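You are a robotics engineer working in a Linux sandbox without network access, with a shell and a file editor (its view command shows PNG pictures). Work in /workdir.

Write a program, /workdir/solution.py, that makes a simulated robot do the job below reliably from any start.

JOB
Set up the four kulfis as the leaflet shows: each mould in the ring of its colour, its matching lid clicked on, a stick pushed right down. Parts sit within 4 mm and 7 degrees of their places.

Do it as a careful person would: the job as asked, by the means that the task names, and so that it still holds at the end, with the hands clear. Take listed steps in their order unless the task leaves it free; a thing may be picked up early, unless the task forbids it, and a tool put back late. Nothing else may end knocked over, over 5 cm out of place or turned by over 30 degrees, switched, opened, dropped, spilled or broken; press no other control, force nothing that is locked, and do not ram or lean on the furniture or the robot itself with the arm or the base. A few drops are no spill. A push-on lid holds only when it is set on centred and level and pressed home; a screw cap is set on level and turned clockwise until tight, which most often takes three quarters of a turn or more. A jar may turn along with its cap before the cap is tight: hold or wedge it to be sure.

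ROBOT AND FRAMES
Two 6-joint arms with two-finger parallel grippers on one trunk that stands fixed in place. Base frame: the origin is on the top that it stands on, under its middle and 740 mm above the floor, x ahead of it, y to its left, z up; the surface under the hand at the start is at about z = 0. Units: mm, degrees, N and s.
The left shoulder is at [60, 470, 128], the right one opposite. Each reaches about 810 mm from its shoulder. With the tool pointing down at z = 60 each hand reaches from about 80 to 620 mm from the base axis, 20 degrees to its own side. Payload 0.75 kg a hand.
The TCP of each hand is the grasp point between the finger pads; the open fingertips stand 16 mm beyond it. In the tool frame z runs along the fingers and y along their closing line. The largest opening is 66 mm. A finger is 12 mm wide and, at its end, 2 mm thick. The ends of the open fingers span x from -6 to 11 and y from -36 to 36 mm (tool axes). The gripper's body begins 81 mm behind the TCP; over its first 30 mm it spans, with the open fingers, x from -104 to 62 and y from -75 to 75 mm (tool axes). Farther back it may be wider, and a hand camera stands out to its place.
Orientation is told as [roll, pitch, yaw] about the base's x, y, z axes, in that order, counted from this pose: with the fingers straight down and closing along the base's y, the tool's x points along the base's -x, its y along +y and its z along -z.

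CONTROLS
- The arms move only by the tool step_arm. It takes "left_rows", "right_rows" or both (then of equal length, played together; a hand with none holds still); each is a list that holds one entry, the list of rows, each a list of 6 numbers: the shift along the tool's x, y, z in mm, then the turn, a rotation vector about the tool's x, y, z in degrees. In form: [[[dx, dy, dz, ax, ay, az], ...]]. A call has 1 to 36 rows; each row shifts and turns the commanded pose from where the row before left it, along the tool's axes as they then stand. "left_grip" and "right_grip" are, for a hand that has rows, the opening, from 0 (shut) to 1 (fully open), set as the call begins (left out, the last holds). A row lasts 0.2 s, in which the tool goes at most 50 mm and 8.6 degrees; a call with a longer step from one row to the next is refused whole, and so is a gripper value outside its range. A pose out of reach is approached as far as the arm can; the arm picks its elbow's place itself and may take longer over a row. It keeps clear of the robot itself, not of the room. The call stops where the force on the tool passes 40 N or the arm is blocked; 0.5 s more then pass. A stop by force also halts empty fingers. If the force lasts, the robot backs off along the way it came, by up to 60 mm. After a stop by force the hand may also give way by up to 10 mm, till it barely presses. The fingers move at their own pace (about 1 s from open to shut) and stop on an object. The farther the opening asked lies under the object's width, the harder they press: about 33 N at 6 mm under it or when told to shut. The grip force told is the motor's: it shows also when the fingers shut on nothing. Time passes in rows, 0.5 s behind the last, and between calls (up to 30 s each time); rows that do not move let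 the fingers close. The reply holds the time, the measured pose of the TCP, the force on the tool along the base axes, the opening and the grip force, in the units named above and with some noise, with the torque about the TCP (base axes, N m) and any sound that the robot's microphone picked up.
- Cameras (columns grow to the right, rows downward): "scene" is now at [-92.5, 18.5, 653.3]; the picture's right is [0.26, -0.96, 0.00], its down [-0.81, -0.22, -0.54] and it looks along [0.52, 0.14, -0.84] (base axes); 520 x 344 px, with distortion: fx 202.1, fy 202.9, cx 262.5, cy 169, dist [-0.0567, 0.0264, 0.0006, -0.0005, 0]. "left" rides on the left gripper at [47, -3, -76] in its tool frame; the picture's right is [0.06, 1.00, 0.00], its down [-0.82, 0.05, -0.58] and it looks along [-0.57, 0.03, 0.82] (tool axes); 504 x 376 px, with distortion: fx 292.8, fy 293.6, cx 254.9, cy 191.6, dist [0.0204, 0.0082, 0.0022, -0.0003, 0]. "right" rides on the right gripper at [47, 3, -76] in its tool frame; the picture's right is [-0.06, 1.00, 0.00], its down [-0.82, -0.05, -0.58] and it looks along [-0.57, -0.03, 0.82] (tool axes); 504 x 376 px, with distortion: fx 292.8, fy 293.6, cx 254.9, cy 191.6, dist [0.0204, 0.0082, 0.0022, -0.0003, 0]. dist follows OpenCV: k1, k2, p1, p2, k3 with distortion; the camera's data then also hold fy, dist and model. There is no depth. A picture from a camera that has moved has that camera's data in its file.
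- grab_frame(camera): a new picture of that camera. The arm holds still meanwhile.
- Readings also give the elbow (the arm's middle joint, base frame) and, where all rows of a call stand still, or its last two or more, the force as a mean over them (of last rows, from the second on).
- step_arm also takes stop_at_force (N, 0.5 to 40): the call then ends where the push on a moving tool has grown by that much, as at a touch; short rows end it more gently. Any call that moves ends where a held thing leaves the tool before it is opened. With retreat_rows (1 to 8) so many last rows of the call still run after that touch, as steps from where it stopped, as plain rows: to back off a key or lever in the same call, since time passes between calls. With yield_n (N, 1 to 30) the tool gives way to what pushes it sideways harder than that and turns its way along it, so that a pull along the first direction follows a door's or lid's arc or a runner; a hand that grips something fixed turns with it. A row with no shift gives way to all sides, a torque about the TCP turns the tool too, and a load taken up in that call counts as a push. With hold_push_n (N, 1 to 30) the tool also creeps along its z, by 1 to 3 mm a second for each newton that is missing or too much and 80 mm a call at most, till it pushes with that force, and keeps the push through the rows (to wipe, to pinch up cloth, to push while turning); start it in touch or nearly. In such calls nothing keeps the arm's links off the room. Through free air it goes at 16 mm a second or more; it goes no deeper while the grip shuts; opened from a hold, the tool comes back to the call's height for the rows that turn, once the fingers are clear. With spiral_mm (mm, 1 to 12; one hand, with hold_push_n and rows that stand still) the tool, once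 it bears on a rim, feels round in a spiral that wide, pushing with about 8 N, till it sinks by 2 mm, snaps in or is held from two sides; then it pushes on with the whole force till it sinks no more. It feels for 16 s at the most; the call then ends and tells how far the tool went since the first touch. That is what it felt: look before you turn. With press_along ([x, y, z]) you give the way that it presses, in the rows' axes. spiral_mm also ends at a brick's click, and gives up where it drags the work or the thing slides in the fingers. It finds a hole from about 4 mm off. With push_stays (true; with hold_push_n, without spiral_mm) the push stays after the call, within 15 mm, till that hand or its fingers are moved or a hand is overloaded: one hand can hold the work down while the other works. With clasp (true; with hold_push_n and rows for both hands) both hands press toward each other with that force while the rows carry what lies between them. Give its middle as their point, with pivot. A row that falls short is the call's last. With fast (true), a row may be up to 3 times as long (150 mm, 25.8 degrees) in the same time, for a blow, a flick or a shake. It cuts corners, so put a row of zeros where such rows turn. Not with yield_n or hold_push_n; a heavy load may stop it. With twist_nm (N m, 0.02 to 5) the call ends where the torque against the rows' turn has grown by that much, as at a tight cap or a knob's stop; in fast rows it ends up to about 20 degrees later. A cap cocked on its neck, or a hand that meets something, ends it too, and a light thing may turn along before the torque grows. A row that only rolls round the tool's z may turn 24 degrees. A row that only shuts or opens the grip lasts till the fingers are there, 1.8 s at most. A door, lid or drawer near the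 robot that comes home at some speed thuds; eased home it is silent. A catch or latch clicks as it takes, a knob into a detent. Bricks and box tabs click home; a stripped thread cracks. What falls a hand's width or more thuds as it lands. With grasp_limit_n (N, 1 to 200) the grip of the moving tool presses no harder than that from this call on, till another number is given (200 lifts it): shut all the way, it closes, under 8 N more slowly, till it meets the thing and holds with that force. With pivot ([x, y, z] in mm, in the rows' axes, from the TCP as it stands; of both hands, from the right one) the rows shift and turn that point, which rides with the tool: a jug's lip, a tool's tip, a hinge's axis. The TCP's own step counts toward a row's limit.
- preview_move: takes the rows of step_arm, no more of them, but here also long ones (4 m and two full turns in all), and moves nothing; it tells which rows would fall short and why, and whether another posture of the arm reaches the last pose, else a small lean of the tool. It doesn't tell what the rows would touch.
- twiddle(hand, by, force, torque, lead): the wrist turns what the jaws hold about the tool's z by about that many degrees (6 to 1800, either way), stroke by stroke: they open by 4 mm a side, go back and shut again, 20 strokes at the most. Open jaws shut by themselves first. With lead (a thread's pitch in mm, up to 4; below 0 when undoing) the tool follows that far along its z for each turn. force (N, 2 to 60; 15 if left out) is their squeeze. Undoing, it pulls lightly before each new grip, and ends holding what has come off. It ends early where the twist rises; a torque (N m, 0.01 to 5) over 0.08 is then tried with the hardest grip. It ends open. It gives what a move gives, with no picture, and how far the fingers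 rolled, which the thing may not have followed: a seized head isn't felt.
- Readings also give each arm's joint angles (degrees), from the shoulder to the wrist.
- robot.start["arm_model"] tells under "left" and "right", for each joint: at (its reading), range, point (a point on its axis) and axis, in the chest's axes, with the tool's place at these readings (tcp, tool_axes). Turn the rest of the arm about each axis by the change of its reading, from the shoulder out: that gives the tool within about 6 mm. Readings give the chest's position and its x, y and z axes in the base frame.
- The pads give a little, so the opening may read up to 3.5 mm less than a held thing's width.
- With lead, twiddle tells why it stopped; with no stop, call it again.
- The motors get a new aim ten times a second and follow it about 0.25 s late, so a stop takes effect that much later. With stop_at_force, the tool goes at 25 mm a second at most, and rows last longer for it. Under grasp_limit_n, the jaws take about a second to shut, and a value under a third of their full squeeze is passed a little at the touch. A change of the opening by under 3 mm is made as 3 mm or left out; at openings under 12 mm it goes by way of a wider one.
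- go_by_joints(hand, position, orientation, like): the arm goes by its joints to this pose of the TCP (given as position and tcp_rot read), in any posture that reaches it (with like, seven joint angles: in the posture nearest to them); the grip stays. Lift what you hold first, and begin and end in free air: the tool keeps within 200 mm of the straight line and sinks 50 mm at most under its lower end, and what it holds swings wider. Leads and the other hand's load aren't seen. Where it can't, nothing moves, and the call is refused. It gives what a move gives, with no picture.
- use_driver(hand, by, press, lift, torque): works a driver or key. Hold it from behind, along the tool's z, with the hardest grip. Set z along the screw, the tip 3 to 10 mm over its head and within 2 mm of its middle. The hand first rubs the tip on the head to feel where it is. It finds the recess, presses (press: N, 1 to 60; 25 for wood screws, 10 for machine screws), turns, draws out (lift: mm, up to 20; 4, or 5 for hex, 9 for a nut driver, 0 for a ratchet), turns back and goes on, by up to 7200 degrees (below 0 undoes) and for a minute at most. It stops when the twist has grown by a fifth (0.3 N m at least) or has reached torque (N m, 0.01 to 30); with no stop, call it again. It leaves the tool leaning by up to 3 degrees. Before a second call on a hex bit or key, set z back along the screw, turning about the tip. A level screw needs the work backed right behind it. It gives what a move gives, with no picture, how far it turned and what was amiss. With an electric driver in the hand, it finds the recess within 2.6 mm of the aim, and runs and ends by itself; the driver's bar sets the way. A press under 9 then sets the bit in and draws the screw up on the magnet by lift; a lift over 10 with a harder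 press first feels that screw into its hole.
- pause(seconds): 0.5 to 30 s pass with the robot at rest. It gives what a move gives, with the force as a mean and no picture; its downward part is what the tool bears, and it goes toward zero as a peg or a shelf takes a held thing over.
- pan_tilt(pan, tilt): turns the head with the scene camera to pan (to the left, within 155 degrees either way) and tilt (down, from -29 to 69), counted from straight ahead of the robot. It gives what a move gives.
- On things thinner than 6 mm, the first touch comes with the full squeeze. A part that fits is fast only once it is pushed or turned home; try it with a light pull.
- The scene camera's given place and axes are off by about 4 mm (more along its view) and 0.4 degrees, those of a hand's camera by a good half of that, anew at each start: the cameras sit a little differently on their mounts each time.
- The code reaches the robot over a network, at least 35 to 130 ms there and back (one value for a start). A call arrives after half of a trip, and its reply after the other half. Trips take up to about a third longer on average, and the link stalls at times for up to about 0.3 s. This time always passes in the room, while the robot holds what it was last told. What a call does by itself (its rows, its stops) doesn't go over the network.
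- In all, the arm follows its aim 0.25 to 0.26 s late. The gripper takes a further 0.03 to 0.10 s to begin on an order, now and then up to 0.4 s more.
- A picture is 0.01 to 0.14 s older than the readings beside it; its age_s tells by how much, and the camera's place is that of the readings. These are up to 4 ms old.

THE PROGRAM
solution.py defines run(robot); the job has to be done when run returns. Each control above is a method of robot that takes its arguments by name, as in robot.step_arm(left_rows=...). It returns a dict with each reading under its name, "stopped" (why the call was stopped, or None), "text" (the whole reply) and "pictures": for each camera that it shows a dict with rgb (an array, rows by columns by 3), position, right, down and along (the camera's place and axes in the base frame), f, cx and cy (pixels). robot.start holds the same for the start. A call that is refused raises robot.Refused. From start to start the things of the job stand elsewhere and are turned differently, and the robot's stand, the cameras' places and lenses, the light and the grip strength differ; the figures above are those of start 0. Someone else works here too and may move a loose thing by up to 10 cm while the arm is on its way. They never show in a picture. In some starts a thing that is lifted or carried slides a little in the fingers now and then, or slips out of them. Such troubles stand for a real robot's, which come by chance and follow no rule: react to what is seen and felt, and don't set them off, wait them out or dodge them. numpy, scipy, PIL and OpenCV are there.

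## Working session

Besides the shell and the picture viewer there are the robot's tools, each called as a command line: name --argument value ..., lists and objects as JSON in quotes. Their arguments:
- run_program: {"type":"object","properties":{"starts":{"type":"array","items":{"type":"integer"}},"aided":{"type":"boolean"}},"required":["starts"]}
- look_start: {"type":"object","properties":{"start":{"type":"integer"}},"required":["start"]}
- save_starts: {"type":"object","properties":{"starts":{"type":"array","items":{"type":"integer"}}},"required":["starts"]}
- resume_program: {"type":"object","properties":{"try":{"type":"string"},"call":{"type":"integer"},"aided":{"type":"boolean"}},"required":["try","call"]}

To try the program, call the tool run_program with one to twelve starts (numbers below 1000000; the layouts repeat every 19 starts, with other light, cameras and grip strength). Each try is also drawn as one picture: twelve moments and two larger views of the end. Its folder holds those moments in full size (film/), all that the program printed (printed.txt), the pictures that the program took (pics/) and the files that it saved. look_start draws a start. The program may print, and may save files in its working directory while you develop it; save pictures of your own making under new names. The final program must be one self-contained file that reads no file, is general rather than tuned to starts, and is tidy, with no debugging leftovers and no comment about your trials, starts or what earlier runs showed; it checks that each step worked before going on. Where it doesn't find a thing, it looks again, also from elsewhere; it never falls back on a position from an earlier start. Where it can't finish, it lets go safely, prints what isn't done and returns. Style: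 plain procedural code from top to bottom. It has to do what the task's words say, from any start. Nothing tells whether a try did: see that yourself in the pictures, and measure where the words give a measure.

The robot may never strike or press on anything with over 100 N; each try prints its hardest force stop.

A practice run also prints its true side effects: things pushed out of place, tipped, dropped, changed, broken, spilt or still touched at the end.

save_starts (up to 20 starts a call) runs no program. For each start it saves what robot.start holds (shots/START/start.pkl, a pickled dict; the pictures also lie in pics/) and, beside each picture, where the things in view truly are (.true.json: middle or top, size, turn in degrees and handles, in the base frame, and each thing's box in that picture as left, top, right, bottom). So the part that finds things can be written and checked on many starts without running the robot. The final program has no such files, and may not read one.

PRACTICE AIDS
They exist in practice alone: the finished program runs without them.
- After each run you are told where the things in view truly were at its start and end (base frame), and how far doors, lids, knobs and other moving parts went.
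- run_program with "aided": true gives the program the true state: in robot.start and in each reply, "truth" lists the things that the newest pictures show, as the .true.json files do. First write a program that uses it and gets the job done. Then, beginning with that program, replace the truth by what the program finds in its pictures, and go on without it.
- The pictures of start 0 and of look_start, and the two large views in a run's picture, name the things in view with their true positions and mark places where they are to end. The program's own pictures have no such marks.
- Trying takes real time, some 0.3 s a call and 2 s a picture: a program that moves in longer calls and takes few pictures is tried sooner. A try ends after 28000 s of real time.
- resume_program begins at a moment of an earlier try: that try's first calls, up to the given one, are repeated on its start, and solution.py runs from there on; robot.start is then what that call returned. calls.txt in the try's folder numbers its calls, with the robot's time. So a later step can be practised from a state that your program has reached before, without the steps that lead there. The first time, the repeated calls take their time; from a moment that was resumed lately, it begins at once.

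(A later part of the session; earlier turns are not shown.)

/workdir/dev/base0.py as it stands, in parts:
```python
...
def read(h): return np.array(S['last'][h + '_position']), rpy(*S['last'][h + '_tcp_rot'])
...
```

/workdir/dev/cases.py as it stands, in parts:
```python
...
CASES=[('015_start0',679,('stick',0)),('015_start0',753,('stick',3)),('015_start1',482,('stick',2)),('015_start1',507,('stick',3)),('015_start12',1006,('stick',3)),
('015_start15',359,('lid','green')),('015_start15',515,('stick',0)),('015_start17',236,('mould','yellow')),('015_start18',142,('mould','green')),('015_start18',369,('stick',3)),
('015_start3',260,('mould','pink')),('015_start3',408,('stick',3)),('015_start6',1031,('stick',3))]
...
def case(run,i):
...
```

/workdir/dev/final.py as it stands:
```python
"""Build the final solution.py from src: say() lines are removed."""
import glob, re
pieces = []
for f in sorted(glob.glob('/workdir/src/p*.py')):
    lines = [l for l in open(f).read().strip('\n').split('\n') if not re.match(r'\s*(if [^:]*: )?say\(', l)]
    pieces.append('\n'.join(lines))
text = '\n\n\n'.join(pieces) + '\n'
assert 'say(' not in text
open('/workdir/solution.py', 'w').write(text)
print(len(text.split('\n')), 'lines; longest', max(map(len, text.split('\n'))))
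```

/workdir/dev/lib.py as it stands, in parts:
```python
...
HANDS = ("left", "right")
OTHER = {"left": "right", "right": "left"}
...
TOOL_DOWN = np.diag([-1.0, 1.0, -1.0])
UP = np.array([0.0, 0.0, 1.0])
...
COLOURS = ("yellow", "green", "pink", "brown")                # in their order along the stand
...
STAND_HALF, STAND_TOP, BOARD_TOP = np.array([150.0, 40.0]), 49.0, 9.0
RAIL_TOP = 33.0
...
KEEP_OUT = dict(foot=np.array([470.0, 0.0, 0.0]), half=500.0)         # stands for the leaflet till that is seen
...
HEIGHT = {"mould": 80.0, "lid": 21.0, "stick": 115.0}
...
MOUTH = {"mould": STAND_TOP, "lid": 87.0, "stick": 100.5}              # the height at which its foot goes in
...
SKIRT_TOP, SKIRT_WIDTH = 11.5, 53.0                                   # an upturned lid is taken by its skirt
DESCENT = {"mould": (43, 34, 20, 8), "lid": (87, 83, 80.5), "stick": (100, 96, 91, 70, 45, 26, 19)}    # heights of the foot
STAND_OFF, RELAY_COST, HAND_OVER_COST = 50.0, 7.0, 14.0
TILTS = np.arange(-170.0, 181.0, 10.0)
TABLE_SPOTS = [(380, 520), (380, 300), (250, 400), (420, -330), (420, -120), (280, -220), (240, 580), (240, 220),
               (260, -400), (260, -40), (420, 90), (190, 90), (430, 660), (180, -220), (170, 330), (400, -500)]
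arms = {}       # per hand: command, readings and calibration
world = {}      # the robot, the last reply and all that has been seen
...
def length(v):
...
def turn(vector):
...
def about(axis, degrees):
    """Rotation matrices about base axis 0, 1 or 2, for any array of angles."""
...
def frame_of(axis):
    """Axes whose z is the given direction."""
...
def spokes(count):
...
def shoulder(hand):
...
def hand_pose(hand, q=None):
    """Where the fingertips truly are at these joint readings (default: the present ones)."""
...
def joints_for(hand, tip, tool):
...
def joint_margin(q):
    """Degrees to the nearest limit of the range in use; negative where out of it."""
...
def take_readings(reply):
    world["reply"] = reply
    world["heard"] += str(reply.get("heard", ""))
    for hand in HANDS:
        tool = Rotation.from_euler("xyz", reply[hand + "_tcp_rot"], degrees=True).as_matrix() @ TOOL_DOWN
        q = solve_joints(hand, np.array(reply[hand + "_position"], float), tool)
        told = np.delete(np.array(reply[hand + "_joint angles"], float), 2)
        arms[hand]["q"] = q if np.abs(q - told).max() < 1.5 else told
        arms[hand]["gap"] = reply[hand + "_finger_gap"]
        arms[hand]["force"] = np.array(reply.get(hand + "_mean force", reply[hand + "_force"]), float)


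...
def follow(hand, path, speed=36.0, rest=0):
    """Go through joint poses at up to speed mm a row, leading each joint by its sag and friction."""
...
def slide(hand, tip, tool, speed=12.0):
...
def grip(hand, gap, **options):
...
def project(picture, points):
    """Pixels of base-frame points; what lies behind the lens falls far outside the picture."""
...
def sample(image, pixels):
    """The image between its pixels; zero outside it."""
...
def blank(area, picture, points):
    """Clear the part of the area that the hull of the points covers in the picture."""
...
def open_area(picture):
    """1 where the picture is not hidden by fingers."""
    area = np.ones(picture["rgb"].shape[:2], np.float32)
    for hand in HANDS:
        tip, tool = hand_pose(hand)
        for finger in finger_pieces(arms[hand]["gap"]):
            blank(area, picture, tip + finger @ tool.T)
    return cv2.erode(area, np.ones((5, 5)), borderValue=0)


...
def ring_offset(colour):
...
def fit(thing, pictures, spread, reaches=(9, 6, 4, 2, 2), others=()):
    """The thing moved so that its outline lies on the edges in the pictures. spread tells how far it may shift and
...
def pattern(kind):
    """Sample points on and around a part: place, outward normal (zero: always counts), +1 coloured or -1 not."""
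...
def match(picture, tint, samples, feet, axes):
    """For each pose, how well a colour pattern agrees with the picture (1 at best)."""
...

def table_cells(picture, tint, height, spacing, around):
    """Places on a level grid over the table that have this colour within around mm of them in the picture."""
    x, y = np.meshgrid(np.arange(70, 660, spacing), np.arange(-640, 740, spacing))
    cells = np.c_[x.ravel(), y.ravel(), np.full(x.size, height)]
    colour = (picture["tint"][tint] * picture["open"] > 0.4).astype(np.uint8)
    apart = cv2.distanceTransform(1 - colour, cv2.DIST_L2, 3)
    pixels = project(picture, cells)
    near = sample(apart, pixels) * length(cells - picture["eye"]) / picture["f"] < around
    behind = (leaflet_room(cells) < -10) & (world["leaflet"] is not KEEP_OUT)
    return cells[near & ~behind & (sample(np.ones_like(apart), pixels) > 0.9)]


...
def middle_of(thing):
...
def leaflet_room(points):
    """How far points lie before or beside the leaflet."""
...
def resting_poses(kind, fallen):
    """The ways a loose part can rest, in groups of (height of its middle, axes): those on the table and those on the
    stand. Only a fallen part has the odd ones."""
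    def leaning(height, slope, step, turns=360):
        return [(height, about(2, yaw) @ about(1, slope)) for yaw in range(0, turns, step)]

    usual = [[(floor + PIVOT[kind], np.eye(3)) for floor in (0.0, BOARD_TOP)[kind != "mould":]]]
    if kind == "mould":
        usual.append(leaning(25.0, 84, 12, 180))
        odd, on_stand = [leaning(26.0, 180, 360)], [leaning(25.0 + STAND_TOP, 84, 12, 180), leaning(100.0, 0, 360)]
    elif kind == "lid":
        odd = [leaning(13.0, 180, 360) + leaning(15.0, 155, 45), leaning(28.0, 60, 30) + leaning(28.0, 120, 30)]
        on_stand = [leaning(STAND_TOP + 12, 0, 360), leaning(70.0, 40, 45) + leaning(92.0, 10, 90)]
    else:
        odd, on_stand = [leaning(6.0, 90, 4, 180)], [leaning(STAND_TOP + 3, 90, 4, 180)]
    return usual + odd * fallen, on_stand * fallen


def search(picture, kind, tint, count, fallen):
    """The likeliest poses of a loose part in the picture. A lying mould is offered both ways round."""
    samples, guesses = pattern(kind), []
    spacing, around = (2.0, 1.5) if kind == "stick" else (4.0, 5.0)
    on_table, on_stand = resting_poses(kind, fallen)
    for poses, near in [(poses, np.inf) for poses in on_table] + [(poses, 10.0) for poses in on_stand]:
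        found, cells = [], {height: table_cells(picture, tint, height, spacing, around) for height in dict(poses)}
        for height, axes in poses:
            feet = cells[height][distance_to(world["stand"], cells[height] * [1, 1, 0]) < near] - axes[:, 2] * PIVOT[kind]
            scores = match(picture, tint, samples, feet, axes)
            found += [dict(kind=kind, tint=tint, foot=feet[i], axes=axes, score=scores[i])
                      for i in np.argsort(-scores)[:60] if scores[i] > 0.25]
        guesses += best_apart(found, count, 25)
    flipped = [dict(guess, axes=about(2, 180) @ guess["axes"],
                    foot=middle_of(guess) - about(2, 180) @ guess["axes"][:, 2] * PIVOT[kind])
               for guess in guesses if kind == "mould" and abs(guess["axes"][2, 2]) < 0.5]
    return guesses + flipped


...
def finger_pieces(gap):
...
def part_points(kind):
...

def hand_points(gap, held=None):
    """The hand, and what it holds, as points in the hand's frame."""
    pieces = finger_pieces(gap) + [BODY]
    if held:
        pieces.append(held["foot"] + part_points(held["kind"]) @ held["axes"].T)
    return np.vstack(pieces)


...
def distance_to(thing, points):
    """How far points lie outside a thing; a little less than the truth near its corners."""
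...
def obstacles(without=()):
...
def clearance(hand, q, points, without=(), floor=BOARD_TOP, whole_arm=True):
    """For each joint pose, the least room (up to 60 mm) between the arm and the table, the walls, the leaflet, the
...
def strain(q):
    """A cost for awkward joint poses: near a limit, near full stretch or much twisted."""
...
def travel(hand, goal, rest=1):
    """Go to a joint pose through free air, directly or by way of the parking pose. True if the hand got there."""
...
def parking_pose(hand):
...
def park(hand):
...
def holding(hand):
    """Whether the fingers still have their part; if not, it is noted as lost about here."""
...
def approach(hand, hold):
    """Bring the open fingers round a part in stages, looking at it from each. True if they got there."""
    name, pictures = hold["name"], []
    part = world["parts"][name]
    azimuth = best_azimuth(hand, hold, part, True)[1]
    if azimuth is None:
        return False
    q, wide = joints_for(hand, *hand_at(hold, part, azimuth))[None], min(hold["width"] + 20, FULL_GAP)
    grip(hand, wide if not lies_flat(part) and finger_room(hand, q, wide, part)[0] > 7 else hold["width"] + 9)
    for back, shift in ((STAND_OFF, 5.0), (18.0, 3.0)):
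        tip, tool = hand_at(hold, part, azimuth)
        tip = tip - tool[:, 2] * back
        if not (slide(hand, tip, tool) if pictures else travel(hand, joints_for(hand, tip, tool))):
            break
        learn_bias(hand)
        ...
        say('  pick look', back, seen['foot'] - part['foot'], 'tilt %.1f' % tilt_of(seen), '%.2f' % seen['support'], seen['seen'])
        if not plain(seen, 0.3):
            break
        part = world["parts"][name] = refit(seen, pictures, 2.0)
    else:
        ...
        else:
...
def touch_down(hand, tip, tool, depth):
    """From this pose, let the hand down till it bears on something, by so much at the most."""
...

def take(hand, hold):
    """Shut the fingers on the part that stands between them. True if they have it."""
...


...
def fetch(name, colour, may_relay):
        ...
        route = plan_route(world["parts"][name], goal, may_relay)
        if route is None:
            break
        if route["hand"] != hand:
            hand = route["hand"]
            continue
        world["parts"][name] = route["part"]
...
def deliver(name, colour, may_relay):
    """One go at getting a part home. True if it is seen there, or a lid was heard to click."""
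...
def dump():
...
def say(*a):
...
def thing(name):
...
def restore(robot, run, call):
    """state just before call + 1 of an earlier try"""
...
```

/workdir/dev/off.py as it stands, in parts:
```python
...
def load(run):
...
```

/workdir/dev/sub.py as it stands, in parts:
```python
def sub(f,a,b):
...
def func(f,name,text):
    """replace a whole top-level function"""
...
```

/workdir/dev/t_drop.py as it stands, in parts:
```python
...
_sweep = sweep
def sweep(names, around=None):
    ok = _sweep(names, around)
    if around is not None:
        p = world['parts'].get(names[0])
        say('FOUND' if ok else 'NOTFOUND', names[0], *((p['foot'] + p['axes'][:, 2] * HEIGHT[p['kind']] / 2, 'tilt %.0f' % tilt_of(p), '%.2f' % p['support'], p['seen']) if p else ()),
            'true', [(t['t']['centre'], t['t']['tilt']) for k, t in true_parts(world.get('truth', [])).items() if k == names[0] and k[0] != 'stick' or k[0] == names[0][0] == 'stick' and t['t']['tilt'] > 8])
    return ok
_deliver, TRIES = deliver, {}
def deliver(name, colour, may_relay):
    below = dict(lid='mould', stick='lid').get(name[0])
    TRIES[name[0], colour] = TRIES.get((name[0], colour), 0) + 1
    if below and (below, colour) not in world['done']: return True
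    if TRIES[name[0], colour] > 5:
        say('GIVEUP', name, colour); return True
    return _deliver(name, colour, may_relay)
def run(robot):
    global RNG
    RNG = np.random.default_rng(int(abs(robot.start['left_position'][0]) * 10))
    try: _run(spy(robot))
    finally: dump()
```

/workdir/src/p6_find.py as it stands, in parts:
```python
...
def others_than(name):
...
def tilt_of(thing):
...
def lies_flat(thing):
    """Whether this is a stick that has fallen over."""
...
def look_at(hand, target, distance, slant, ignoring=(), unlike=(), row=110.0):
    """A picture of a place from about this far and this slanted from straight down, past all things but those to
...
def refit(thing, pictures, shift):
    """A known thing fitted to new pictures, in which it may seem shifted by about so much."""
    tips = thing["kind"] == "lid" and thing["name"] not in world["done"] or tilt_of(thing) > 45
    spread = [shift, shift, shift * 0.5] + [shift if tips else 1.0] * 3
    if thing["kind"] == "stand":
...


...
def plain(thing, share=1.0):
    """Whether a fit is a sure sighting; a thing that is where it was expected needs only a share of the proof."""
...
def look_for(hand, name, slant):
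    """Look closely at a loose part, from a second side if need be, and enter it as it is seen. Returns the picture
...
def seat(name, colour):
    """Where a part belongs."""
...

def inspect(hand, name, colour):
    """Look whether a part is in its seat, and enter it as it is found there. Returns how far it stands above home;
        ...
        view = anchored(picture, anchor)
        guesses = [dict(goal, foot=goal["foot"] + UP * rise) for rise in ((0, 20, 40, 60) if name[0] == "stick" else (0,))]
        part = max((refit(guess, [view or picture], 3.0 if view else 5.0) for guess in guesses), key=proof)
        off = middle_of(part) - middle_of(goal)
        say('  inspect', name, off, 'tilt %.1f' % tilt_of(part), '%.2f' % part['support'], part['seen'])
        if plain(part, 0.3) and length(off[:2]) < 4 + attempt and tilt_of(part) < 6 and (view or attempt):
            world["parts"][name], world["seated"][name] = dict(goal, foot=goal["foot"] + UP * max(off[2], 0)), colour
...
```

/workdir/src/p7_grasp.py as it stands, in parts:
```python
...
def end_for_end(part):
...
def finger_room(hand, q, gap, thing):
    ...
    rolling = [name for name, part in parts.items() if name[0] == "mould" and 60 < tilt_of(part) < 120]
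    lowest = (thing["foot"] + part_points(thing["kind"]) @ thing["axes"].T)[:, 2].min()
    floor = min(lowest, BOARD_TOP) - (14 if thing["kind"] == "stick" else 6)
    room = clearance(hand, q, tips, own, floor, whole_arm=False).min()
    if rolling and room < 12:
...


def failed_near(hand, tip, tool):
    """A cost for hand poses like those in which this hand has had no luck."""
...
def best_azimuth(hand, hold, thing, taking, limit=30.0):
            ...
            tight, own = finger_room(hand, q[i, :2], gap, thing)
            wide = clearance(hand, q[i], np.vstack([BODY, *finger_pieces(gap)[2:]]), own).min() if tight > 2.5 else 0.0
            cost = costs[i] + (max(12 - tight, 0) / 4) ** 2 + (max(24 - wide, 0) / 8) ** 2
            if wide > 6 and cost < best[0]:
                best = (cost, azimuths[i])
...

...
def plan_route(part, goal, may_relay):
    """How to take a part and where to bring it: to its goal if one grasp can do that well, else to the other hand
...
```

```bash
cd /workdir && ./py - <<'E'
from sub import *
# masks, range, cocked
sub('p3','''    for hand in HANDS:
        tip, tool = hand_pose(hand)
        for finger in finger_pieces(arms[hand]["gap"]):
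            blank(area, picture, tip + finger @ tool.T)''','''    for hand in HANDS:
        tip, tool = hand_pose(hand)
        for finger in () if arms[hand]["offering"] else finger_pieces(arms[hand]["gap"]):
            blank(area, picture, tip + finger @ tool.T)''')
sub('p3','"""1 where the picture is not hidden by fingers."""','"""1 where the picture is not hidden by fingers; those that offer a part lie behind it."""')
func('p3','table_cells','''
def table_cells(picture, tint, height, spacing, around, sight_range=np.inf):
    """Places on a level grid over the table that have this colour within around mm of them in the picture."""
    x, y = np.meshgrid(np.arange(70, 660, spacing), np.arange(-640, 740, spacing))
    cells = np.c_[x.ravel(), y.ravel(), np.full(x.size, height)]
    colour = (picture["tint"][tint] * picture["open"] > 0.4).astype(np.uint8)
    apart = cv2.distanceTransform(1 - colour, cv2.DIST_L2, 3)
    pixels, away = project(picture, cells), length(cells - picture["eye"])
    near = sample(apart, pixels) * away / picture["f"] < around
    cells = cells[near & (away < sight_range) & (sample(np.ones_like(apart), pixels) > 0.9)]
    rays = np.linspace(cells, picture["eye"], 12)
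    return cells if world["leaflet"] is KEEP_OUT else cells[(leaflet_room(rays) > -10).all(0)]
''')
sub('p3','''        found, cells = [], {height: table_cells(picture, tint, height, spacing, around) for height in dict(poses)}
''','''        found, cells = [], {z: table_cells(picture, tint, z, spacing, around, SIGHT_RANGE) for z in dict(poses)}
''')
sub('p3','''        odd, on_stand = [leaning(26.0, 180, 360)], [leaning(25.0 + STAND_TOP, 84, 12, 180), leaning(100.0, 0, 360)]
''','''        odd = [leaning(26.0, 180, 360)]
        on_stand = [leaning(25.0 + STAND_TOP, 84, 12, 180), leaning(100.0, 0, 360), leaning(65.0, 0, 360),
                    leaning(67.0, COCKED, 60)]
''')
sub('p1','''STAND_OFF, RELAY_COST, HAND_OVER_COST = 50.0, 7.0, 14.0
''','''COCKED = 12.0                                                         # how far a part leans that is caught askew in its seat
SIGHT_RANGE, STAND_OFF, NUDGE = 520.0, 50.0, 50.0
RELAY_COST, HAND_OVER_COST = 7.0, 14.0
''')
sub('p6','''or tilt_of(thing) > 45
''','''or tilt_of(thing) > COCKED / 2
''')
func('p6','notice','''
def notice(picture, name, fallen, mistaken=()):
    """Search the picture for a loose part, away from all other known things and from what was mistaken for it, and
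    enter it if it is plainly there."""
    kind, others, stand = name[0], others_than(name), world["stand"]
    area = picture["open"].copy()
    for colour in [name[1]] if fallen and kind != "stick" else COLOURS:
        ring = ring_offset(colour) + spokes(12) * 32 + UP * STAND_TOP
        blank(area, picture, stand["foot"] + ring @ stand["axes"].T)
    for other in [*others, *mistaken]:
        if other is not stand:
            blank(area, picture, body_of(other))
    found = []
    for guess in search(dict(picture, open=area), kind, "wood" if kind == "stick" else name[1], 3, fallen):
        racked = kind == "stick" and tilt_of(guess) < 45
        part = refit({**guess, "name": name, "hidden below": RAIL_TOP + 4 if racked else -50}, [picture], 7.0)
        if plain(part) and all(distance_to(other, middle_of(part)) > 16 * racked for other in others):
            found.append((part["support"] + 0.3 * guess["score"] + 0.2 * racked, part))
    if found:
        world["parts"][name] = max(found, key=lambda entry: entry[0])[1]
    return bool(found)
''')
func('p6','sweep','''
def sweep(names, around=None):
    """Look over the table till the named parts are all found. A part that was lost is looked for near around first,
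    and each sighting of it is checked from close by."""
    spots = TABLE_SPOTS if around is None else [around[:2], *sorted(TABLE_SPOTS, key=lambda s: length(s - around[:2]))]
    for slant in (40, 22):
        mistaken = []
        for spot in spots:
            missing = [name for name in names if name not in world["parts"]]
            if not missing:
                return True
            hand = "left" if spot[1] > 40 else "right"
            park(OTHER[hand])
            picture = look_at(hand, np.r_[spot, 40.0], 320, slant, row=125.0)
            for name in missing if picture else ():
                if notice(picture, name, around is not None or slant < 40, mistaken) and around is not None:
                    if not look_for(hand, name, 45):
                        say('MISTAKEN', middle_of(world['parts'][name]))
                        mistaken.append(world["parts"].pop(name))
    return all(name in world["parts"] for name in names)
''')
func('p6','locate','''
def true_heights(hand, name, first):
    """One picture leaves open how high the ends of a fallen stick lie; settle that by two more from other sides."""
    stick, pictures = world["parts"][name], [first]
    for slant in (12, 50):
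        picture = look_at(hand, middle_of(stick), 200, slant, [name], [p["sight"] for p in pictures])
        pictures += [picture] if picture else []
    eye, heights = first["eye"], np.arange(3.0, 90.0, 3.0)[:, None]
    ends = [eye + (end["foot"] - eye) * (heights - eye[2]) / (end["foot"] - eye)[2] for end in (stick, end_for_end(stick))]
    axes = np.array([frame_of(top - foot) for foot in ends[0] for top in ends[1]])
    feet = (ends[0][:, None] + ends[1]).reshape(-1, 3) / 2 - axes[..., 2] * HEIGHT["stick"] / 2
    best = np.argmax(sum(match(picture, "wood", pattern("stick"), feet, axes) for picture in pictures))
    fits = [fit(guess, pictures, [6, 6, 3, 3, 3, 3], (7, 5, 3, 2, 2), others_than(name))
            for guess in (stick, dict(stick, foot=feet[best], axes=axes[best]))]
    say('  heights', [(f['foot'], end_for_end(f)['foot'], round(f['support'], 2), f['seen']) for f in fits])
    stick = max(fits, key=proof)
    world["parts"][name] = end_for_end(stick) if tilt_of(stick) > 90 else stick


def locate(hand, name):
    """Make sure where a loose part is, and which way up if it is a lid. False if it was not there; it is then
    searched for anew."""
    picture = look_for(hand, name, 45)
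    if not picture:
        sweep([name], middle_of(world["parts"].pop(name)))
        return False
    part = world["parts"][name]
    if name[0] == "lid":
        turned = dict(part, foot=part["foot"] + part["axes"][:, 2] * SKIRT_TOP, axes=part["axes"] * [-1, 1, -1])
        ways = [part, refit(turned, [picture], 7.0)]
        say('  ways', [(round(tilt_of(w)), round(w['support'], 2), w['seen']) for w in ways])
        world["parts"][name] = max(ways, key=lambda way: way["support"] + 0.11 * (tilt_of(way) > 90))
    elif lies_flat(part):
        true_heights(hand, name, picture)
    return True
''')
sub('p6','''        guesses = [dict(goal, foot=goal["foot"] + UP * rise) for rise in ((0, 20, 40, 60) if name[0] == "stick" else (0,))]
        part = max((refit(guess, [view or picture], 3.0 if view else 5.0) for guess in guesses), key=proof)
''','''        for guesses in seated_poses(goal):
            part = max((refit(guess, [view or picture], 3.0 if view else 5.0) for guess in guesses), key=proof)
            if plain(part, 0.3):
                break
''')
sub('p6','''def inspect(hand, name, colour):''','''def seated_poses(goal):
    """The ways in which a part can sit in its seat, in groups: straight, and failing that askew."""
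    if goal["kind"] == "stick":
        return [[dict(goal, foot=goal["foot"] + UP * rise) for rise in (0, 20, 40, 60)]]
    rim = goal["foot"] * [1, 1, 0] + UP * MOUTH[goal["kind"]]
    return [[goal], [dict(goal, foot=rim + UP * 2 + axes @ (goal["foot"] - rim), axes=axes)
                     for axes in turn(spokes(6) * COCKED)]]


def inspect(hand, name, colour):''')
sub('p6','tilt_of(part) < 6 and','tilt_of(part) < COCKED / 2 and')
sub('p4','''def hand_points(gap, held=None):''','''def body_of(thing):
    return thing["foot"] + part_points(thing["kind"]) @ thing["axes"].T


def hand_points(gap, held=None):''')
sub('p4','''pieces.append(held["foot"] + part_points(held["kind"]) @ held["axes"].T)''','''pieces.append(body_of(held))''')
sub('p7','''    lowest = (thing["foot"] + part_points(thing["kind"]) @ thing["axes"].T)[:, 2].min()
    floor = min(lowest, BOARD_TOP) - (14 if thing["kind"] == "stick" else 6)
''','''    floor = min(body_of(thing)[:, 2].min(), BOARD_TOP) - (14 if thing["kind"] == "stick" else 6)
''')
sub('p7','if tight > 2.5 else 0.0','if tight > 1 else 0.0')
sub('p7','if wide > 6 and','if wide > 5 and')
sub('p8','''    for back, shift in ((STAND_OFF, 5.0), (18.0, 3.0)):''','''    for back, shift, share in ((STAND_OFF, 5.0, 0.3), (18.0, 3.0, 0.0)):''')
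sub('p8','''        if not plain(seen, 0.3):
            break
        part = world''','''        if not plain(seen, share):
            break
        part = world''')
s=open('src/p7_grasp.py').read().rstrip('\n')+'''


def plan_nudge(part):
    """How shut fingertips can best drag a part that can't be taken toward more room: the hand, its pose on top of the
    part, and the way. None if no hand gets there."""
    name, body = part["name"], body_of(part)
    middle = part["foot"] + part["axes"][:, 2] * HEIGHT[part["kind"]] * 0.6
    top = np.r_[middle[:2], body[length((body - middle)[:, :2]) < 16, 2].max()]

    def room(way):
        moved = body + way * NUDGE
        stretch = min(length(moved.mean(0) - shoulder(hand)) for hand in HANDS) - 520
        return min(leaflet_room(moved).min(), *(distance_to(thing, moved).min() for thing in obstacles([name]))) - max(stretch, 0)

    yaw, lean, roll = (g.ravel() for g in np.meshgrid(np.arange(0, 360, 30), (0, 15, 30), np.arange(0, 360, 30)))
    tools = about(2, yaw) @ about(1, -lean) @ about(2, roll - yaw) @ TOOL_DOWN
    options = []
    for rank, way in enumerate(sorted(spokes(12), key=room, reverse=True)[:4]):
        tip = top - way * 8
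        for hand in HANDS:
            q = np.stack([joints_for(hand, tip + shift, tools) for shift in (UP * STAND_OFF, 0, way * NUDGE)], 1)
            costs = strain(q).max(1) + lean / 15 + failed_near(hand, tip, tools) + 2 * rank
            options += [(costs[i], hand, q[i], tip, tools[i], way) for i in np.flatnonzero(joint_margin(q).min(1) > 2)]
    for _, hand, q, tip, tool, way in sorted(options, key=lambda option: option[0]):
        if np.abs(q - q[1]).max() < 45 and clearance(hand, q, hand_points(0.0), [name], floor=-9.0).min() > 4:
            return hand, tip, tool, way
    return None


'''
open('src/p7_grasp.py','w').write(s)
sub('p8','''def take(hand, hold):''','''def nudge(name):
    """Bear lightly on a part that can't be taken, and drag or roll it out of its corner. True if that was done."""
    for hand in HANDS:
        park(hand)
    part = world["parts"][name]
    plan = plan_nudge(part)
    say('nudge', name, plan and (plan[0], plan[1], plan[2][:, 2], plan[3]))
    if plan is None:
        return False
    hand, tip, tool, way = plan
    arms[hand]["failed"].append((tip, tool))
    grip(hand, 0.0)
    if not travel(hand, joints_for(hand, tip + UP * STAND_OFF, tool)):
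        return False
    if touch_down(hand, tip + UP * 10, tool, 25.0):
        path = joints_for(hand, hand_pose(hand)[0] - UP * 4 + way * np.linspace(0, NUDGE, 11)[:, None], tool)
        follow(hand, path[~np.isnan(path).any(1)], 6.0)
        say('  dragged', hand_pose(hand)[0] - tip, 'F', arms[hand]['force'])
        world["parts"][name] = dict(part, foot=part["foot"] + way * NUDGE * 0.6)
    return slide(hand, hand_pose(hand)[0] + UP * STAND_OFF, tool)


def take(hand, hold):''')
sub('p9','''        if route is None:
            break
''','''        if route is None:
            if may_relay and nudge(name):
                continue
            break
''')
E
grep -n "end_for_end" src/p6_find.py | head -3; dev/build.sh dev/t_drop.py && time ./py - <<'E'
from cases import *
import time
for run,i,name in CASES:
    L=case(run,i); part=L[i+1]['parts'].get(name) or L[i]['parts'].get(name)
    world['parts'][name]=part
    for h in HANDS: arms[h]['q']=parking_pose(h); arms[h]['failed']=[]
    col=name[1] if name[0]!='stick' else [c for c in COLOURS if c not in [v for k,v in world['seated'].items() if k[0]=='stick']][0]
    t=time.time(); print(run,i,end=' '); r=plan_route(part,seat(name,col),True)
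    t1=time.time(); p=plan_nudge(part); print('      nudge',p and (p[0],p[1],p[2][:,2],p[3]),round(t1-t,1),round(time.time()-t1,1))
E
```

```text
158:    ends = [eye + (end["foot"] - eye) * (heights - eye[2]) / (end["foot"] - eye)[2] for end in (stick, end_for_end(stick))]
164:    say('  heights', [(f['foot'], end_for_end(f)['foot'], round(f['support'], 2), f['seen']) for f in fits])
166:    world["parts"][name] = end_for_end(stick) if tilt_of(stick) > 90 else stick
015_start0 679 #-1 t0 route ('stick', 0) [419.4   20.13   6.07] tilt 90 5.5 right 60  seat None
      nudge ('left', array([434.03,  81.67,   9.03]), array([ 0.,  0., -1.]), array([0.87, 0.5 , 0.  ])) 1.1 0.4
015_start0 753 #-1 t0 route ('stick', 3) [422.34   3.34   8.74] tilt 90 inf left 170  seat None
      nudge None 1.3 5.0
015_start1 482 #-1 t0 route ('stick', 2) [420.58  48.87   5.78] tilt 90 12.5 left 80  seat None
      nudge ('left', array([373.36,  95.63,   9.03]), array([ 0.  ,  0.26, -0.97]), array([-0.87, -0.5 ,  0.  ])) 0.8 0.4
015_start1 507 #-1 t0 route ('stick', 3) [532.71 -36.47   6.03] tilt 90 inf left 170  seat None
      nudge ('right', array([507.66,  24.09,   9.02]), array([ 0.25,  0.43, -0.87]), array([-1.,  0.,  0.])) 0.5 0.0
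015_start12 1006 #-1 t0 route ('stick', 3) [391.16 -55.66   5.92] tilt 90 8.4 left 80  seat None
      nudge ('right', array([338.77, -16.4 ,   9.01]), array([ 0.,  0., -1.]), array([-0.87, -0.5 ,  0.  ])) 1.3 0.0
015_start15 359 #-1 t0 route ('lid', 'green') [369.55  16.23   9.93] tilt 13 12.5 left 10  seat None
      nudge None 1.4 4.2
015_start15 515 #-1 t0 route ('stick', 0) [493.68 -38.8    6.06] tilt 90 21.5 right -90  seat None
      nudge None 1.1 2.5
015_start17 236 #-1 t0 route ('mould', 'yellow') [176.33 528.74  16.81] tilt 84 inf left 170  seat None
      nudge ('left', array([136.24, 553.11,  46.07]), array([-0.25, -0.43, -0.87]), array([0.5 , 0.87, 0.  ])) 1.1 0.0
015_start18 142 #-1 t0 route ('mould', 'green') [389.8  164.97  14.06] tilt 84 inf left 170  seat None
      nudge ('left', array([342.13, 159.34,  43.85]), array([ 0.,  0., -1.]), array([0., 1., 0.])) 1.5 0.1
015_start18 369 #-1 t0 route ('stick', 3) [ 534.08 -207.09    6.06] tilt 90 8.8 right 80  seat None
      nudge ('right', array([ 520.22, -137.29,    9.01]), array([ 0.22,  0.13, -0.97]), array([-0.87, -0.5 ,  0.  ])) 0.6 0.3
015_start3 260 #-1 t0 route ('mould', 'pink') [123.03 177.11  15.83] tilt 85 inf left 170  seat None
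      nudge ('left', array([168.12, 185.07,  44.12]), array([ 0.,  0., -1.]), array([0., 1., 0.])) 2.4 0.0
015_start3 408 #-1 t0 route ('stick', 3) [ 487.47 -208.87    5.85] tilt 90 7.8 right -70  seat None
      nudge ('right', array([ 473.23, -133.35,    9.01]), array([-0.  , -0.26, -0.97]), array([-0., -1.,  0.])) 0.6 2.0
015_start6 1031 #-1 t0 route ('stick', 3) [ 485.52 -127.32    6.08] tilt 90 15.3 left 60  seat None
      nudge ('right', array([458.11, -55.48,   9.02]), array([ 0.,  0., -1.]), array([ 0.5 , -0.87,  0.  ])) 1.5 2.6
real	0m37.829s
user	0m35.884s
sys	0m1.858s
```

```bash
cd /workdir && ls dev; cat dev/build.sh; cat dev/t_res*.py 2>/dev/null | head -30; sed -n '140,146p' runs/015_start18/calls.txt
```

```text
base0.py
build.sh
cases.py
devlog.py
drops.py
errmodel.py
fake.py
final.py
fing.py
fit_stand0.py
fric.py
jm.py
kin.py
lib.py
mont.py
off.py
old
reach.py
sub.py
t_collect.py
t_creep.py
t_drop.py
t_full.py
t_job1.py
t_over.py
t_settle.py
vis0.py
why.py
#!/bin/bash
# no argument: final program (say() lines stripped); else with dev log and the given test files
cd /workdir
if [ -n "$1" ]; then cat src/p*.py dev/devlog.py "$@" > solution.py; else python3 dev/final.py; fi
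cat src/p*.py dev/devlog.py > dev/lib.py
python3 -m py_compile solution.py; python3 -m pyflakes solution.py 2>/dev/null | head
140 269.6 s grab_frame
141 272.3 s step_arm
142 272.4 s grab_frame
143 277.8 s step_arm
144 277.9 s grab_frame
145 279.5 s step_arm
146 280.7 s step_arm
```

```bash
cd /workdir && cat > dev/t_resume.py <<'E'

# dev test: go on from a moment of an earlier try with one part
TESTS = [('015_start18', 142, ('mould', 'green'), 'green'), ('015_start3', 260, ('mould', 'pink'), 'pink'), ('015_start17', 236, ('mould', 'yellow'), 'yellow'),
         ('015_start6', 243, ('mould', 'pink'), 'pink'), ('015_start12', 201, ('mould', 'yellow'), 'yellow'), ('015_start15', 359, ('lid', 'green'), 'green'),
         ('015_start1', 482, ('stick', 2), 'brown'), ('015_start1', 507, ('stick', 3), 'pink'), ('015_start18', 369, ('stick', 3), 'brown'), ('015_start15', 515, ('stick', 0), 'yellow')]
def run(robot):
    def time_of(run, call): return float(open(f'/workdir/runs/{run}/calls.txt').read().split('\n')[call - 1].split()[1])
    def off(t):
        if abs(time_of(t[0], t[1]) - robot.start['time']) > 8: return 1e9
        r = pickle.load(open(f'/workdir/runs/{t[0]}/log.pkl', 'rb'))[t[1]]['r']
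        return length(np.array(r['left_position']) - robot.start['left_position']) + length(np.array(r['right_position']) - robot.start['right_position'])
    run_, call, name, colour = min(TESTS, key=off)
    restore(robot, run_, call); take_readings(robot.start)
    say('RESUME', run_, call)
    for h in HANDS: holding(h)
    try:
        for _ in range(4):
            if deliver(name, colour, True): print('delivered'); break
    finally: dump()
E
dev/build.sh dev/t_resume.py
```

```text
(no output)
```

resume_program --try "015_start18" --call 142 --aided true

```text
start 18: the program crashed; ended at 272 s after 0 calls; force stops 0; side effects: none; picture: runs/016_start18/film.png
truly, at the start (base frame, mm): kulfi stand middle [344.0, 113.0, 25.0], turned 4.0 degrees; mango mould middle [307.0, 386.0, 49.0], turned 76.0 degrees; bamboo stick middle [490.0, -195.0, 67.0], turned -90.0 degrees; pistachio mould middle [458.0, 225.0, 49.0], turned -38.0 degrees; bamboo stick middle [490.0, -235.0, 67.0], turned -90.0 degrees; rose mould middle [333.0, 281.0, 49.0], turned 89.0 degrees; bamboo stick middle [490.0, -275.0, 67.0], turned -90.0 degrees; chocolate mould middle [425.0, 373.0, 49.0], turned -16.0 degrees; bamboo stick middle [490.0, -315.0, 67.0], turned -90.0 degrees; yellow mould lid middle [316.0, -302.0, 20.0], turned -90.0 degrees; green mould lid middle [445.0, -210.0, 20.0], turned 84.0 degrees; pink mould lid middle [363.0, -185.0, 20.0], turned -151.0 degrees; brown mould lid middle [406.0, -333.0, 20.0], turned -143.0 degrees; stick board middle [395.0, -255.0, 17.0], turned -90.0 degrees; mould board middle [394.0, 304.0, 5.0], turned -88.0 degrees; kulfi leaflet middle [633.0, 39.0, 133.0], turned -91.0 degrees
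truly, at the end (base frame, mm): kulfi stand middle [344.0, 113.0, 25.0], turned 4.0 degrees; mango mould middle [307.0, 386.0, 49.0], turned 76.0 degrees; bamboo stick middle [490.0, -195.0, 67.0], turned -90.0 degrees; pistachio mould middle [348.0, 171.0, 19.0], turned -114.0 degrees; bamboo stick middle [490.0, -235.0, 67.0], turned -90.0 degrees; rose mould middle [380.0, 116.0, 47.0], turned 82.0 degrees; bamboo stick middle [490.0, -275.0, 67.0], turned -90.0 degrees; chocolate mould middle [452.0, 119.0, 47.0], turned -36.0 degrees; bamboo stick middle [490.0, -315.0, 67.0], turned -90.0 degrees; yellow mould lid middle [316.0, -302.0, 20.0], turned -90.0 degrees; green mould lid middle [445.0, -210.0, 20.0], turned 84.0 degrees; pink mould lid middle [363.0, -185.0, 20.0], turned -151.0 degrees; brown mould lid middle [406.0, -333.0, 20.0], turned -143.0 degrees; mould board middle [394.0, 304.0, 5.0], turned -88.0 degrees; yellow t-shirt middle [333.0, -591.0, 32.0], its own corners (two of the hem, then the upper outer ends) [[254.0, -595.0, 1.0], [326.0, -587.0, 1.0], [382.0, -689.0, 1.0], [278.0, -514.0, 1.0]], the middle of its top edge [417.0, -614.0, 5.0], 21% lying open; kulfi leaflet middle [633.0, 39.0, 133.0], turned -91.0 degrees
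Traceback (most recent call last):
  File "solution.py", line 1922, in run
    run_, call, name, colour = min(TESTS, key=off)
                               ~~~^^^^^^^^^^^^^^^^
  File "solution.py", line 1921, in off
    return length(np.array(r['left_position']) - robot.start['left_position']) + length(np.array(r['right_position']) - robot.start['right_position'])
                           ~^^^^^^^^^^^^^^^^^
KeyError: 'left_position'
```

resume_program --try "015_start3" --call 260 --aided true

```text
start 3: the program crashed; ended at 495 s after 0 calls; force stops 0; side effects: none; picture: runs/017_start3/film.png
truly, at the start (base frame, mm): kulfi stand middle [304.0, 139.0, 25.0], turned 3.0 degrees; mango mould middle [344.0, 327.0, 49.0], turned 17.0 degrees; bamboo stick middle [440.0, -145.0, 67.0], turned -90.0 degrees; pistachio mould middle [409.0, 285.0, 49.0], turned 4.0 degrees; bamboo stick middle [440.0, -185.0, 67.0], turned -90.0 degrees; rose mould middle [215.0, 305.0, 19.0], turned 93.0 degrees; bamboo stick middle [440.0, -225.0, 67.0], turned -90.0 degrees; chocolate mould middle [364.0, 491.0, 19.0], turned 12.0 degrees; bamboo stick middle [440.0, -265.0, 67.0], turned -90.0 degrees; yellow mould lid middle [266.0, -252.0, 20.0], turned -90.0 degrees; green mould lid middle [354.0, -158.0, 20.0], turned -90.0 degrees; pink mould lid middle [269.0, -112.0, 20.0], turned 32.0 degrees; brown mould lid middle [338.0, -266.0, 20.0], turned -166.0 degrees; stick board middle [345.0, -205.0, 17.0], turned -90.0 degrees; kulfi leaflet middle [590.0, 92.0, 133.0], turned -89.0 degrees; mould board middle [359.0, 355.0, 5.0], turned -94.0 degrees
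truly, at the end (base frame, mm): kulfi stand middle [304.0, 139.0, 25.0], turned 3.0 degrees; mango mould middle [196.0, 132.0, 47.0], turned -5.0 degrees; bamboo stick middle [440.0, -145.0, 67.0], turned -90.0 degrees; pistachio mould middle [269.0, 136.0, 47.0], turned -179.0 degrees; bamboo stick middle [440.0, -185.0, 67.0], turned -90.0 degrees; rose mould middle [164.0, 190.0, 19.0], turned -69.0 degrees; bamboo stick middle [440.0, -225.0, 67.0], turned -90.0 degrees; chocolate mould middle [413.0, 144.0, 47.0], turned 99.0 degrees; bamboo stick middle [440.0, -265.0, 67.0], turned -90.0 degrees; yellow mould lid middle [266.0, -252.0, 20.0], turned -90.0 degrees; green mould lid middle [354.0, -158.0, 20.0], turned -90.0 degrees; pink mould lid middle [269.0, -112.0, 20.0], turned 32.0 degrees; brown mould lid middle [338.0, -266.0, 20.0], turned -166.0 degrees; yellow t-shirt middle [283.0, -541.0, 32.0], its own corners (two of the hem, then the upper outer ends) [[204.0, -545.0, 1.0], [276.0, -537.0, 1.0], [332.0, -639.0, 1.0], [228.0, -464.0, 1.0]], the middle of its top edge [367.0, -564.0, 5.0], 21% lying open; mould board middle [359.0, 354.0, 5.0], turned -94.0 degrees; stick board middle [345.0, -205.0, 17.0], turned -90.0 degrees
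Traceback (most recent call last):
  File "solution.py", line 1922, in run
    run_, call, name, colour = min(TESTS, key=off)
                               ~~~^^^^^^^^^^^^^^^^
  File "solution.py", line 1921, in off
    return length(np.array(r['left_position']) - robot.start['left_position']) + length(np.array(r['right_position']) - robot.start['right_position'])
                           ~^^^^^^^^^^^^^^^^^
KeyError: 'left_position'
```

resume_program --try "015_start17" --call 236 --aided true

```text
start 17: the program crashed; ended at 515 s after 0 calls; force stops 0; side effects: none; picture: runs/018_start17/film.png
truly, at the start (base frame, mm): kulfi stand middle [309.0, 172.0, 25.0], turned 41.0 degrees; mango mould middle [335.0, 614.0, 19.0], turned -14.0 degrees; bamboo stick middle [440.0, -45.0, 67.0], turned -90.0 degrees; pistachio mould middle [394.0, 387.0, 49.0], turned 56.0 degrees; bamboo stick middle [440.0, -85.0, 67.0], turned -90.0 degrees; rose mould middle [272.0, 381.0, 49.0], turned 23.0 degrees; bamboo stick middle [440.0, -125.0, 67.0], turned -90.0 degrees; chocolate mould middle [384.0, 600.0, 19.0], turned 17.0 degrees; bamboo stick middle [440.0, -165.0, 67.0], turned -90.0 degrees; yellow mould lid middle [245.0, -199.0, 17.0], turned -92.0 degrees; green mould lid middle [386.0, -24.0, 20.0], turned -113.0 degrees; pink mould lid middle [272.0, -24.0, 20.0], turned 77.0 degrees; brown mould lid middle [382.0, -174.0, 20.0], turned 104.0 degrees; stick board middle [345.0, -105.0, 17.0], turned -90.0 degrees; kulfi leaflet middle [574.0, 252.0, 133.0], turned -92.0 degrees; mould board middle [340.0, 465.0, 5.0], turned -90.0 degrees
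truly, at the end (base frame, mm): kulfi stand middle [309.0, 172.0, 25.0], turned 41.0 degrees; mango mould middle [154.0, 557.0, 19.0], turned -138.0 degrees; bamboo stick middle [440.0, -45.0, 67.0], turned -90.0 degrees; pistachio mould middle [282.0, 148.0, 47.0], turned 155.0 degrees; bamboo stick middle [440.0, -85.0, 67.0], turned -90.0 degrees; rose mould middle [336.0, 194.0, 47.0], turned 68.0 degrees; bamboo stick middle [440.0, -125.0, 67.0], turned -90.0 degrees; chocolate mould middle [342.0, 604.0, 20.0], turned -8.0 degrees; bamboo stick middle [440.0, -165.0, 67.0], turned -90.0 degrees; yellow mould lid middle [245.0, -199.0, 17.0], turned -92.0 degrees; green mould lid middle [385.0, -27.0, 20.0], turned -114.0 degrees; pink mould lid middle [272.0, -24.0, 20.0], turned 77.0 degrees; brown mould lid middle [382.0, -174.0, 20.0], turned 104.0 degrees; mould board middle [340.0, 465.0, 5.0], turned -90.0 degrees; blue napkin middle [292.0, 768.0, 25.0], its own corners [[250.0, 776.0, 1.0], [288.0, 878.0, 1.0], [243.0, 787.0, 49.0], [359.0, 643.0, 3.0]], 21% lying open; yellow t-shirt middle [283.0, -441.0, 32.0], its own corners (two of the hem, then the upper outer ends) [[204.0, -445.0, 1.0], [276.0, -437.0, 1.0], [332.0, -539.0, 1.0], [228.0, -364.0, 1.0]], the middle of its top edge [367.0, -464.0, 5.0], 21% lying open
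Traceback (most recent call last):
  File "solution.py", line 1922, in run
    run_, call, name, colour = min(TESTS, key=off)
                               ~~~^^^^^^^^^^^^^^^^
  File "solution.py", line 1921, in off
    return length(np.array(r['left_position']) - robot.start['left_position']) + length(np.array(r['right_position']) - robot.start['right_position'])
                           ~^^^^^^^^^^^^^^^^^
KeyError: 'left_position'
```

```bash
cd /workdir && python3 - <<'E'
s=open('dev/t_resume.py').read()
a=s.index("    def off(t):"); b=s.index("    say('RESUME'")
s=s[:a]+"""    run_, call, name, colour = min(TESTS, key=lambda t: abs(time_of(t[0], t[1]) - robot.start['time']))
    restore(robot, run_, call)
"""+s[b:]
open('dev/t_resume.py','w').write(s)
E
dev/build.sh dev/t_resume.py
```

```text
(no output)
```

resume_program --try "015_start18" --call 142 --aided true

```text
start 18: the program crashed; ended at 272 s after 0 calls; force stops 0; side effects: none; picture: runs/019_start18/film.png
truly, at the start (base frame, mm): kulfi stand middle [344.0, 113.0, 25.0], turned 4.0 degrees; mango mould middle [307.0, 386.0, 49.0], turned 76.0 degrees; bamboo stick middle [490.0, -195.0, 67.0], turned -90.0 degrees; pistachio mould middle [458.0, 225.0, 49.0], turned -38.0 degrees; bamboo stick middle [490.0, -235.0, 67.0], turned -90.0 degrees; rose mould middle [333.0, 281.0, 49.0], turned 89.0 degrees; bamboo stick middle [490.0, -275.0, 67.0], turned -90.0 degrees; chocolate mould middle [425.0, 373.0, 49.0], turned -16.0 degrees; bamboo stick middle [490.0, -315.0, 67.0], turned -90.0 degrees; yellow mould lid middle [316.0, -302.0, 20.0], turned -90.0 degrees; green mould lid middle [445.0, -210.0, 20.0], turned 84.0 degrees; pink mould lid middle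 [363.0, -185.0, 20.0], turned -151.0 degrees; brown mould lid middle [406.0, -333.0, 20.0], turned -143.0 degrees; stick board middle [395.0, -255.0, 17.0], turned -90.0 degrees; mould board middle [394.0, 304.0, 5.0], turned -88.0 degrees; kulfi leaflet middle [633.0, 39.0, 133.0], turned -91.0 degrees
truly, at the end (base frame, mm): kulfi stand middle [344.0, 113.0, 25.0], turned 4.0 degrees; mango mould middle [307.0, 386.0, 49.0], turned 76.0 degrees; bamboo stick middle [490.0, -195.0, 67.0], turned -90.0 degrees; pistachio mould middle [348.0, 171.0, 19.0], turned -114.0 degrees; bamboo stick middle [490.0, -235.0, 67.0], turned -90.0 degrees; rose mould middle [380.0, 116.0, 47.0], turned 82.0 degrees; bamboo stick middle [490.0, -275.0, 67.0], turned -90.0 degrees; chocolate mould middle [452.0, 119.0, 47.0], turned -36.0 degrees; bamboo stick middle [490.0, -315.0, 67.0], turned -90.0 degrees; yellow mould lid middle [316.0, -302.0, 20.0], turned -90.0 degrees; green mould lid middle [445.0, -210.0, 20.0], turned 84.0 degrees; pink mould lid middle [363.0, -185.0, 20.0], turned -151.0 degrees; brown mould lid middle [406.0, -333.0, 20.0], turned -143.0 degrees; mould board middle [394.0, 304.0, 5.0], turned -88.0 degrees; yellow t-shirt middle [333.0, -591.0, 32.0], its own corners (two of the hem, then the upper outer ends) [[254.0, -595.0, 1.0], [326.0, -587.0, 1.0], [382.0, -689.0, 1.0], [278.0, -514.0, 1.0]], the middle of its top edge [417.0, -614.0, 5.0], 21% lying open; kulfi leaflet middle [633.0, 39.0, 133.0], turned -91.0 degrees
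Traceback (most recent call last):
  File "solution.py", line 1920, in run
    say('RESUME', run_, call)
    ~~~^^^^^^^^^^^^^^^^^^^^^^
  File "solution.py", line 1890, in say
    note('#%d t%.0f' % (len(LOG) - 1, world['reply']['time']), *a)
                                      ~~~~~~~~~~~~~~^^^^^^^^
KeyError: 'time'
```

```bash
cd /workdir && sed -i "s/    restore(robot, run_, call)/    restore(robot, run_, call); world['reply'] = dict(time=0)/" dev/t_resume.py && dev/build.sh dev/t_resume.py && ./py - <<'E'
import pickle
L=pickle.load(open('runs/015_start18/log.pkl','rb')); print(L[142]['r'].keys())
E
```

```text
dict_keys(['stopped', 'taken', 'truth', 'pictures'])
```

resume_program --try "015_start18" --call 142 --aided true

```text
start 18: the program ran to its end; ended at 555 s after 145 calls; force stops 1, the hardest at 43 N; side effects: none; picture: runs/020_start18/film.png
truly, at the start (base frame, mm): kulfi stand middle [344.0, 113.0, 25.0], turned 4.0 degrees; mango mould middle [307.0, 386.0, 49.0], turned 76.0 degrees; bamboo stick middle [490.0, -195.0, 67.0], turned -90.0 degrees; pistachio mould middle [458.0, 225.0, 49.0], turned -38.0 degrees; bamboo stick middle [490.0, -235.0, 67.0], turned -90.0 degrees; rose mould middle [333.0, 281.0, 49.0], turned 89.0 degrees; bamboo stick middle [490.0, -275.0, 67.0], turned -90.0 degrees; chocolate mould middle [425.0, 373.0, 49.0], turned -16.0 degrees; bamboo stick middle [490.0, -315.0, 67.0], turned -90.0 degrees; yellow mould lid middle [316.0, -302.0, 20.0], turned -90.0 degrees; green mould lid middle [445.0, -210.0, 20.0], turned 84.0 degrees; pink mould lid middle [363.0, -185.0, 20.0], turned -151.0 degrees; brown mould lid middle [406.0, -333.0, 20.0], turned -143.0 degrees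; stick board middle [395.0, -255.0, 17.0], turned -90.0 degrees; mould board middle [394.0, 304.0, 5.0], turned -88.0 degrees; kulfi leaflet middle [633.0, 39.0, 133.0], turned -91.0 degrees
truly, at the end (base frame, mm): kulfi stand middle [344.0, 113.0, 25.0], turned 4.0 degrees; mango mould middle [340.0, 432.0, 49.0], turned 72.0 degrees; bamboo stick middle [490.0, -195.0, 67.0], turned -90.0 degrees; pistachio mould middle [308.0, 110.0, 47.0], turned 91.0 degrees; bamboo stick middle [490.0, -235.0, 67.0], turned -90.0 degrees; rose mould middle [380.0, 116.0, 47.0], turned 82.0 degrees; bamboo stick middle [490.0, -275.0, 67.0], turned -90.0 degrees; chocolate mould middle [452.0, 119.0, 47.0], turned -36.0 degrees; bamboo stick middle [490.0, -315.0, 67.0], turned -90.0 degrees; green mould lid middle [445.0, -210.0, 20.0], turned 84.0 degrees; mould board middle [422.0, 345.0, 5.0], turned -92.0 degrees; stick board middle [395.0, -255.0, 17.0], turned -90.0 degrees; kulfi leaflet middle [633.0, 39.0, 133.0], turned -91.0 degrees
delivered
```

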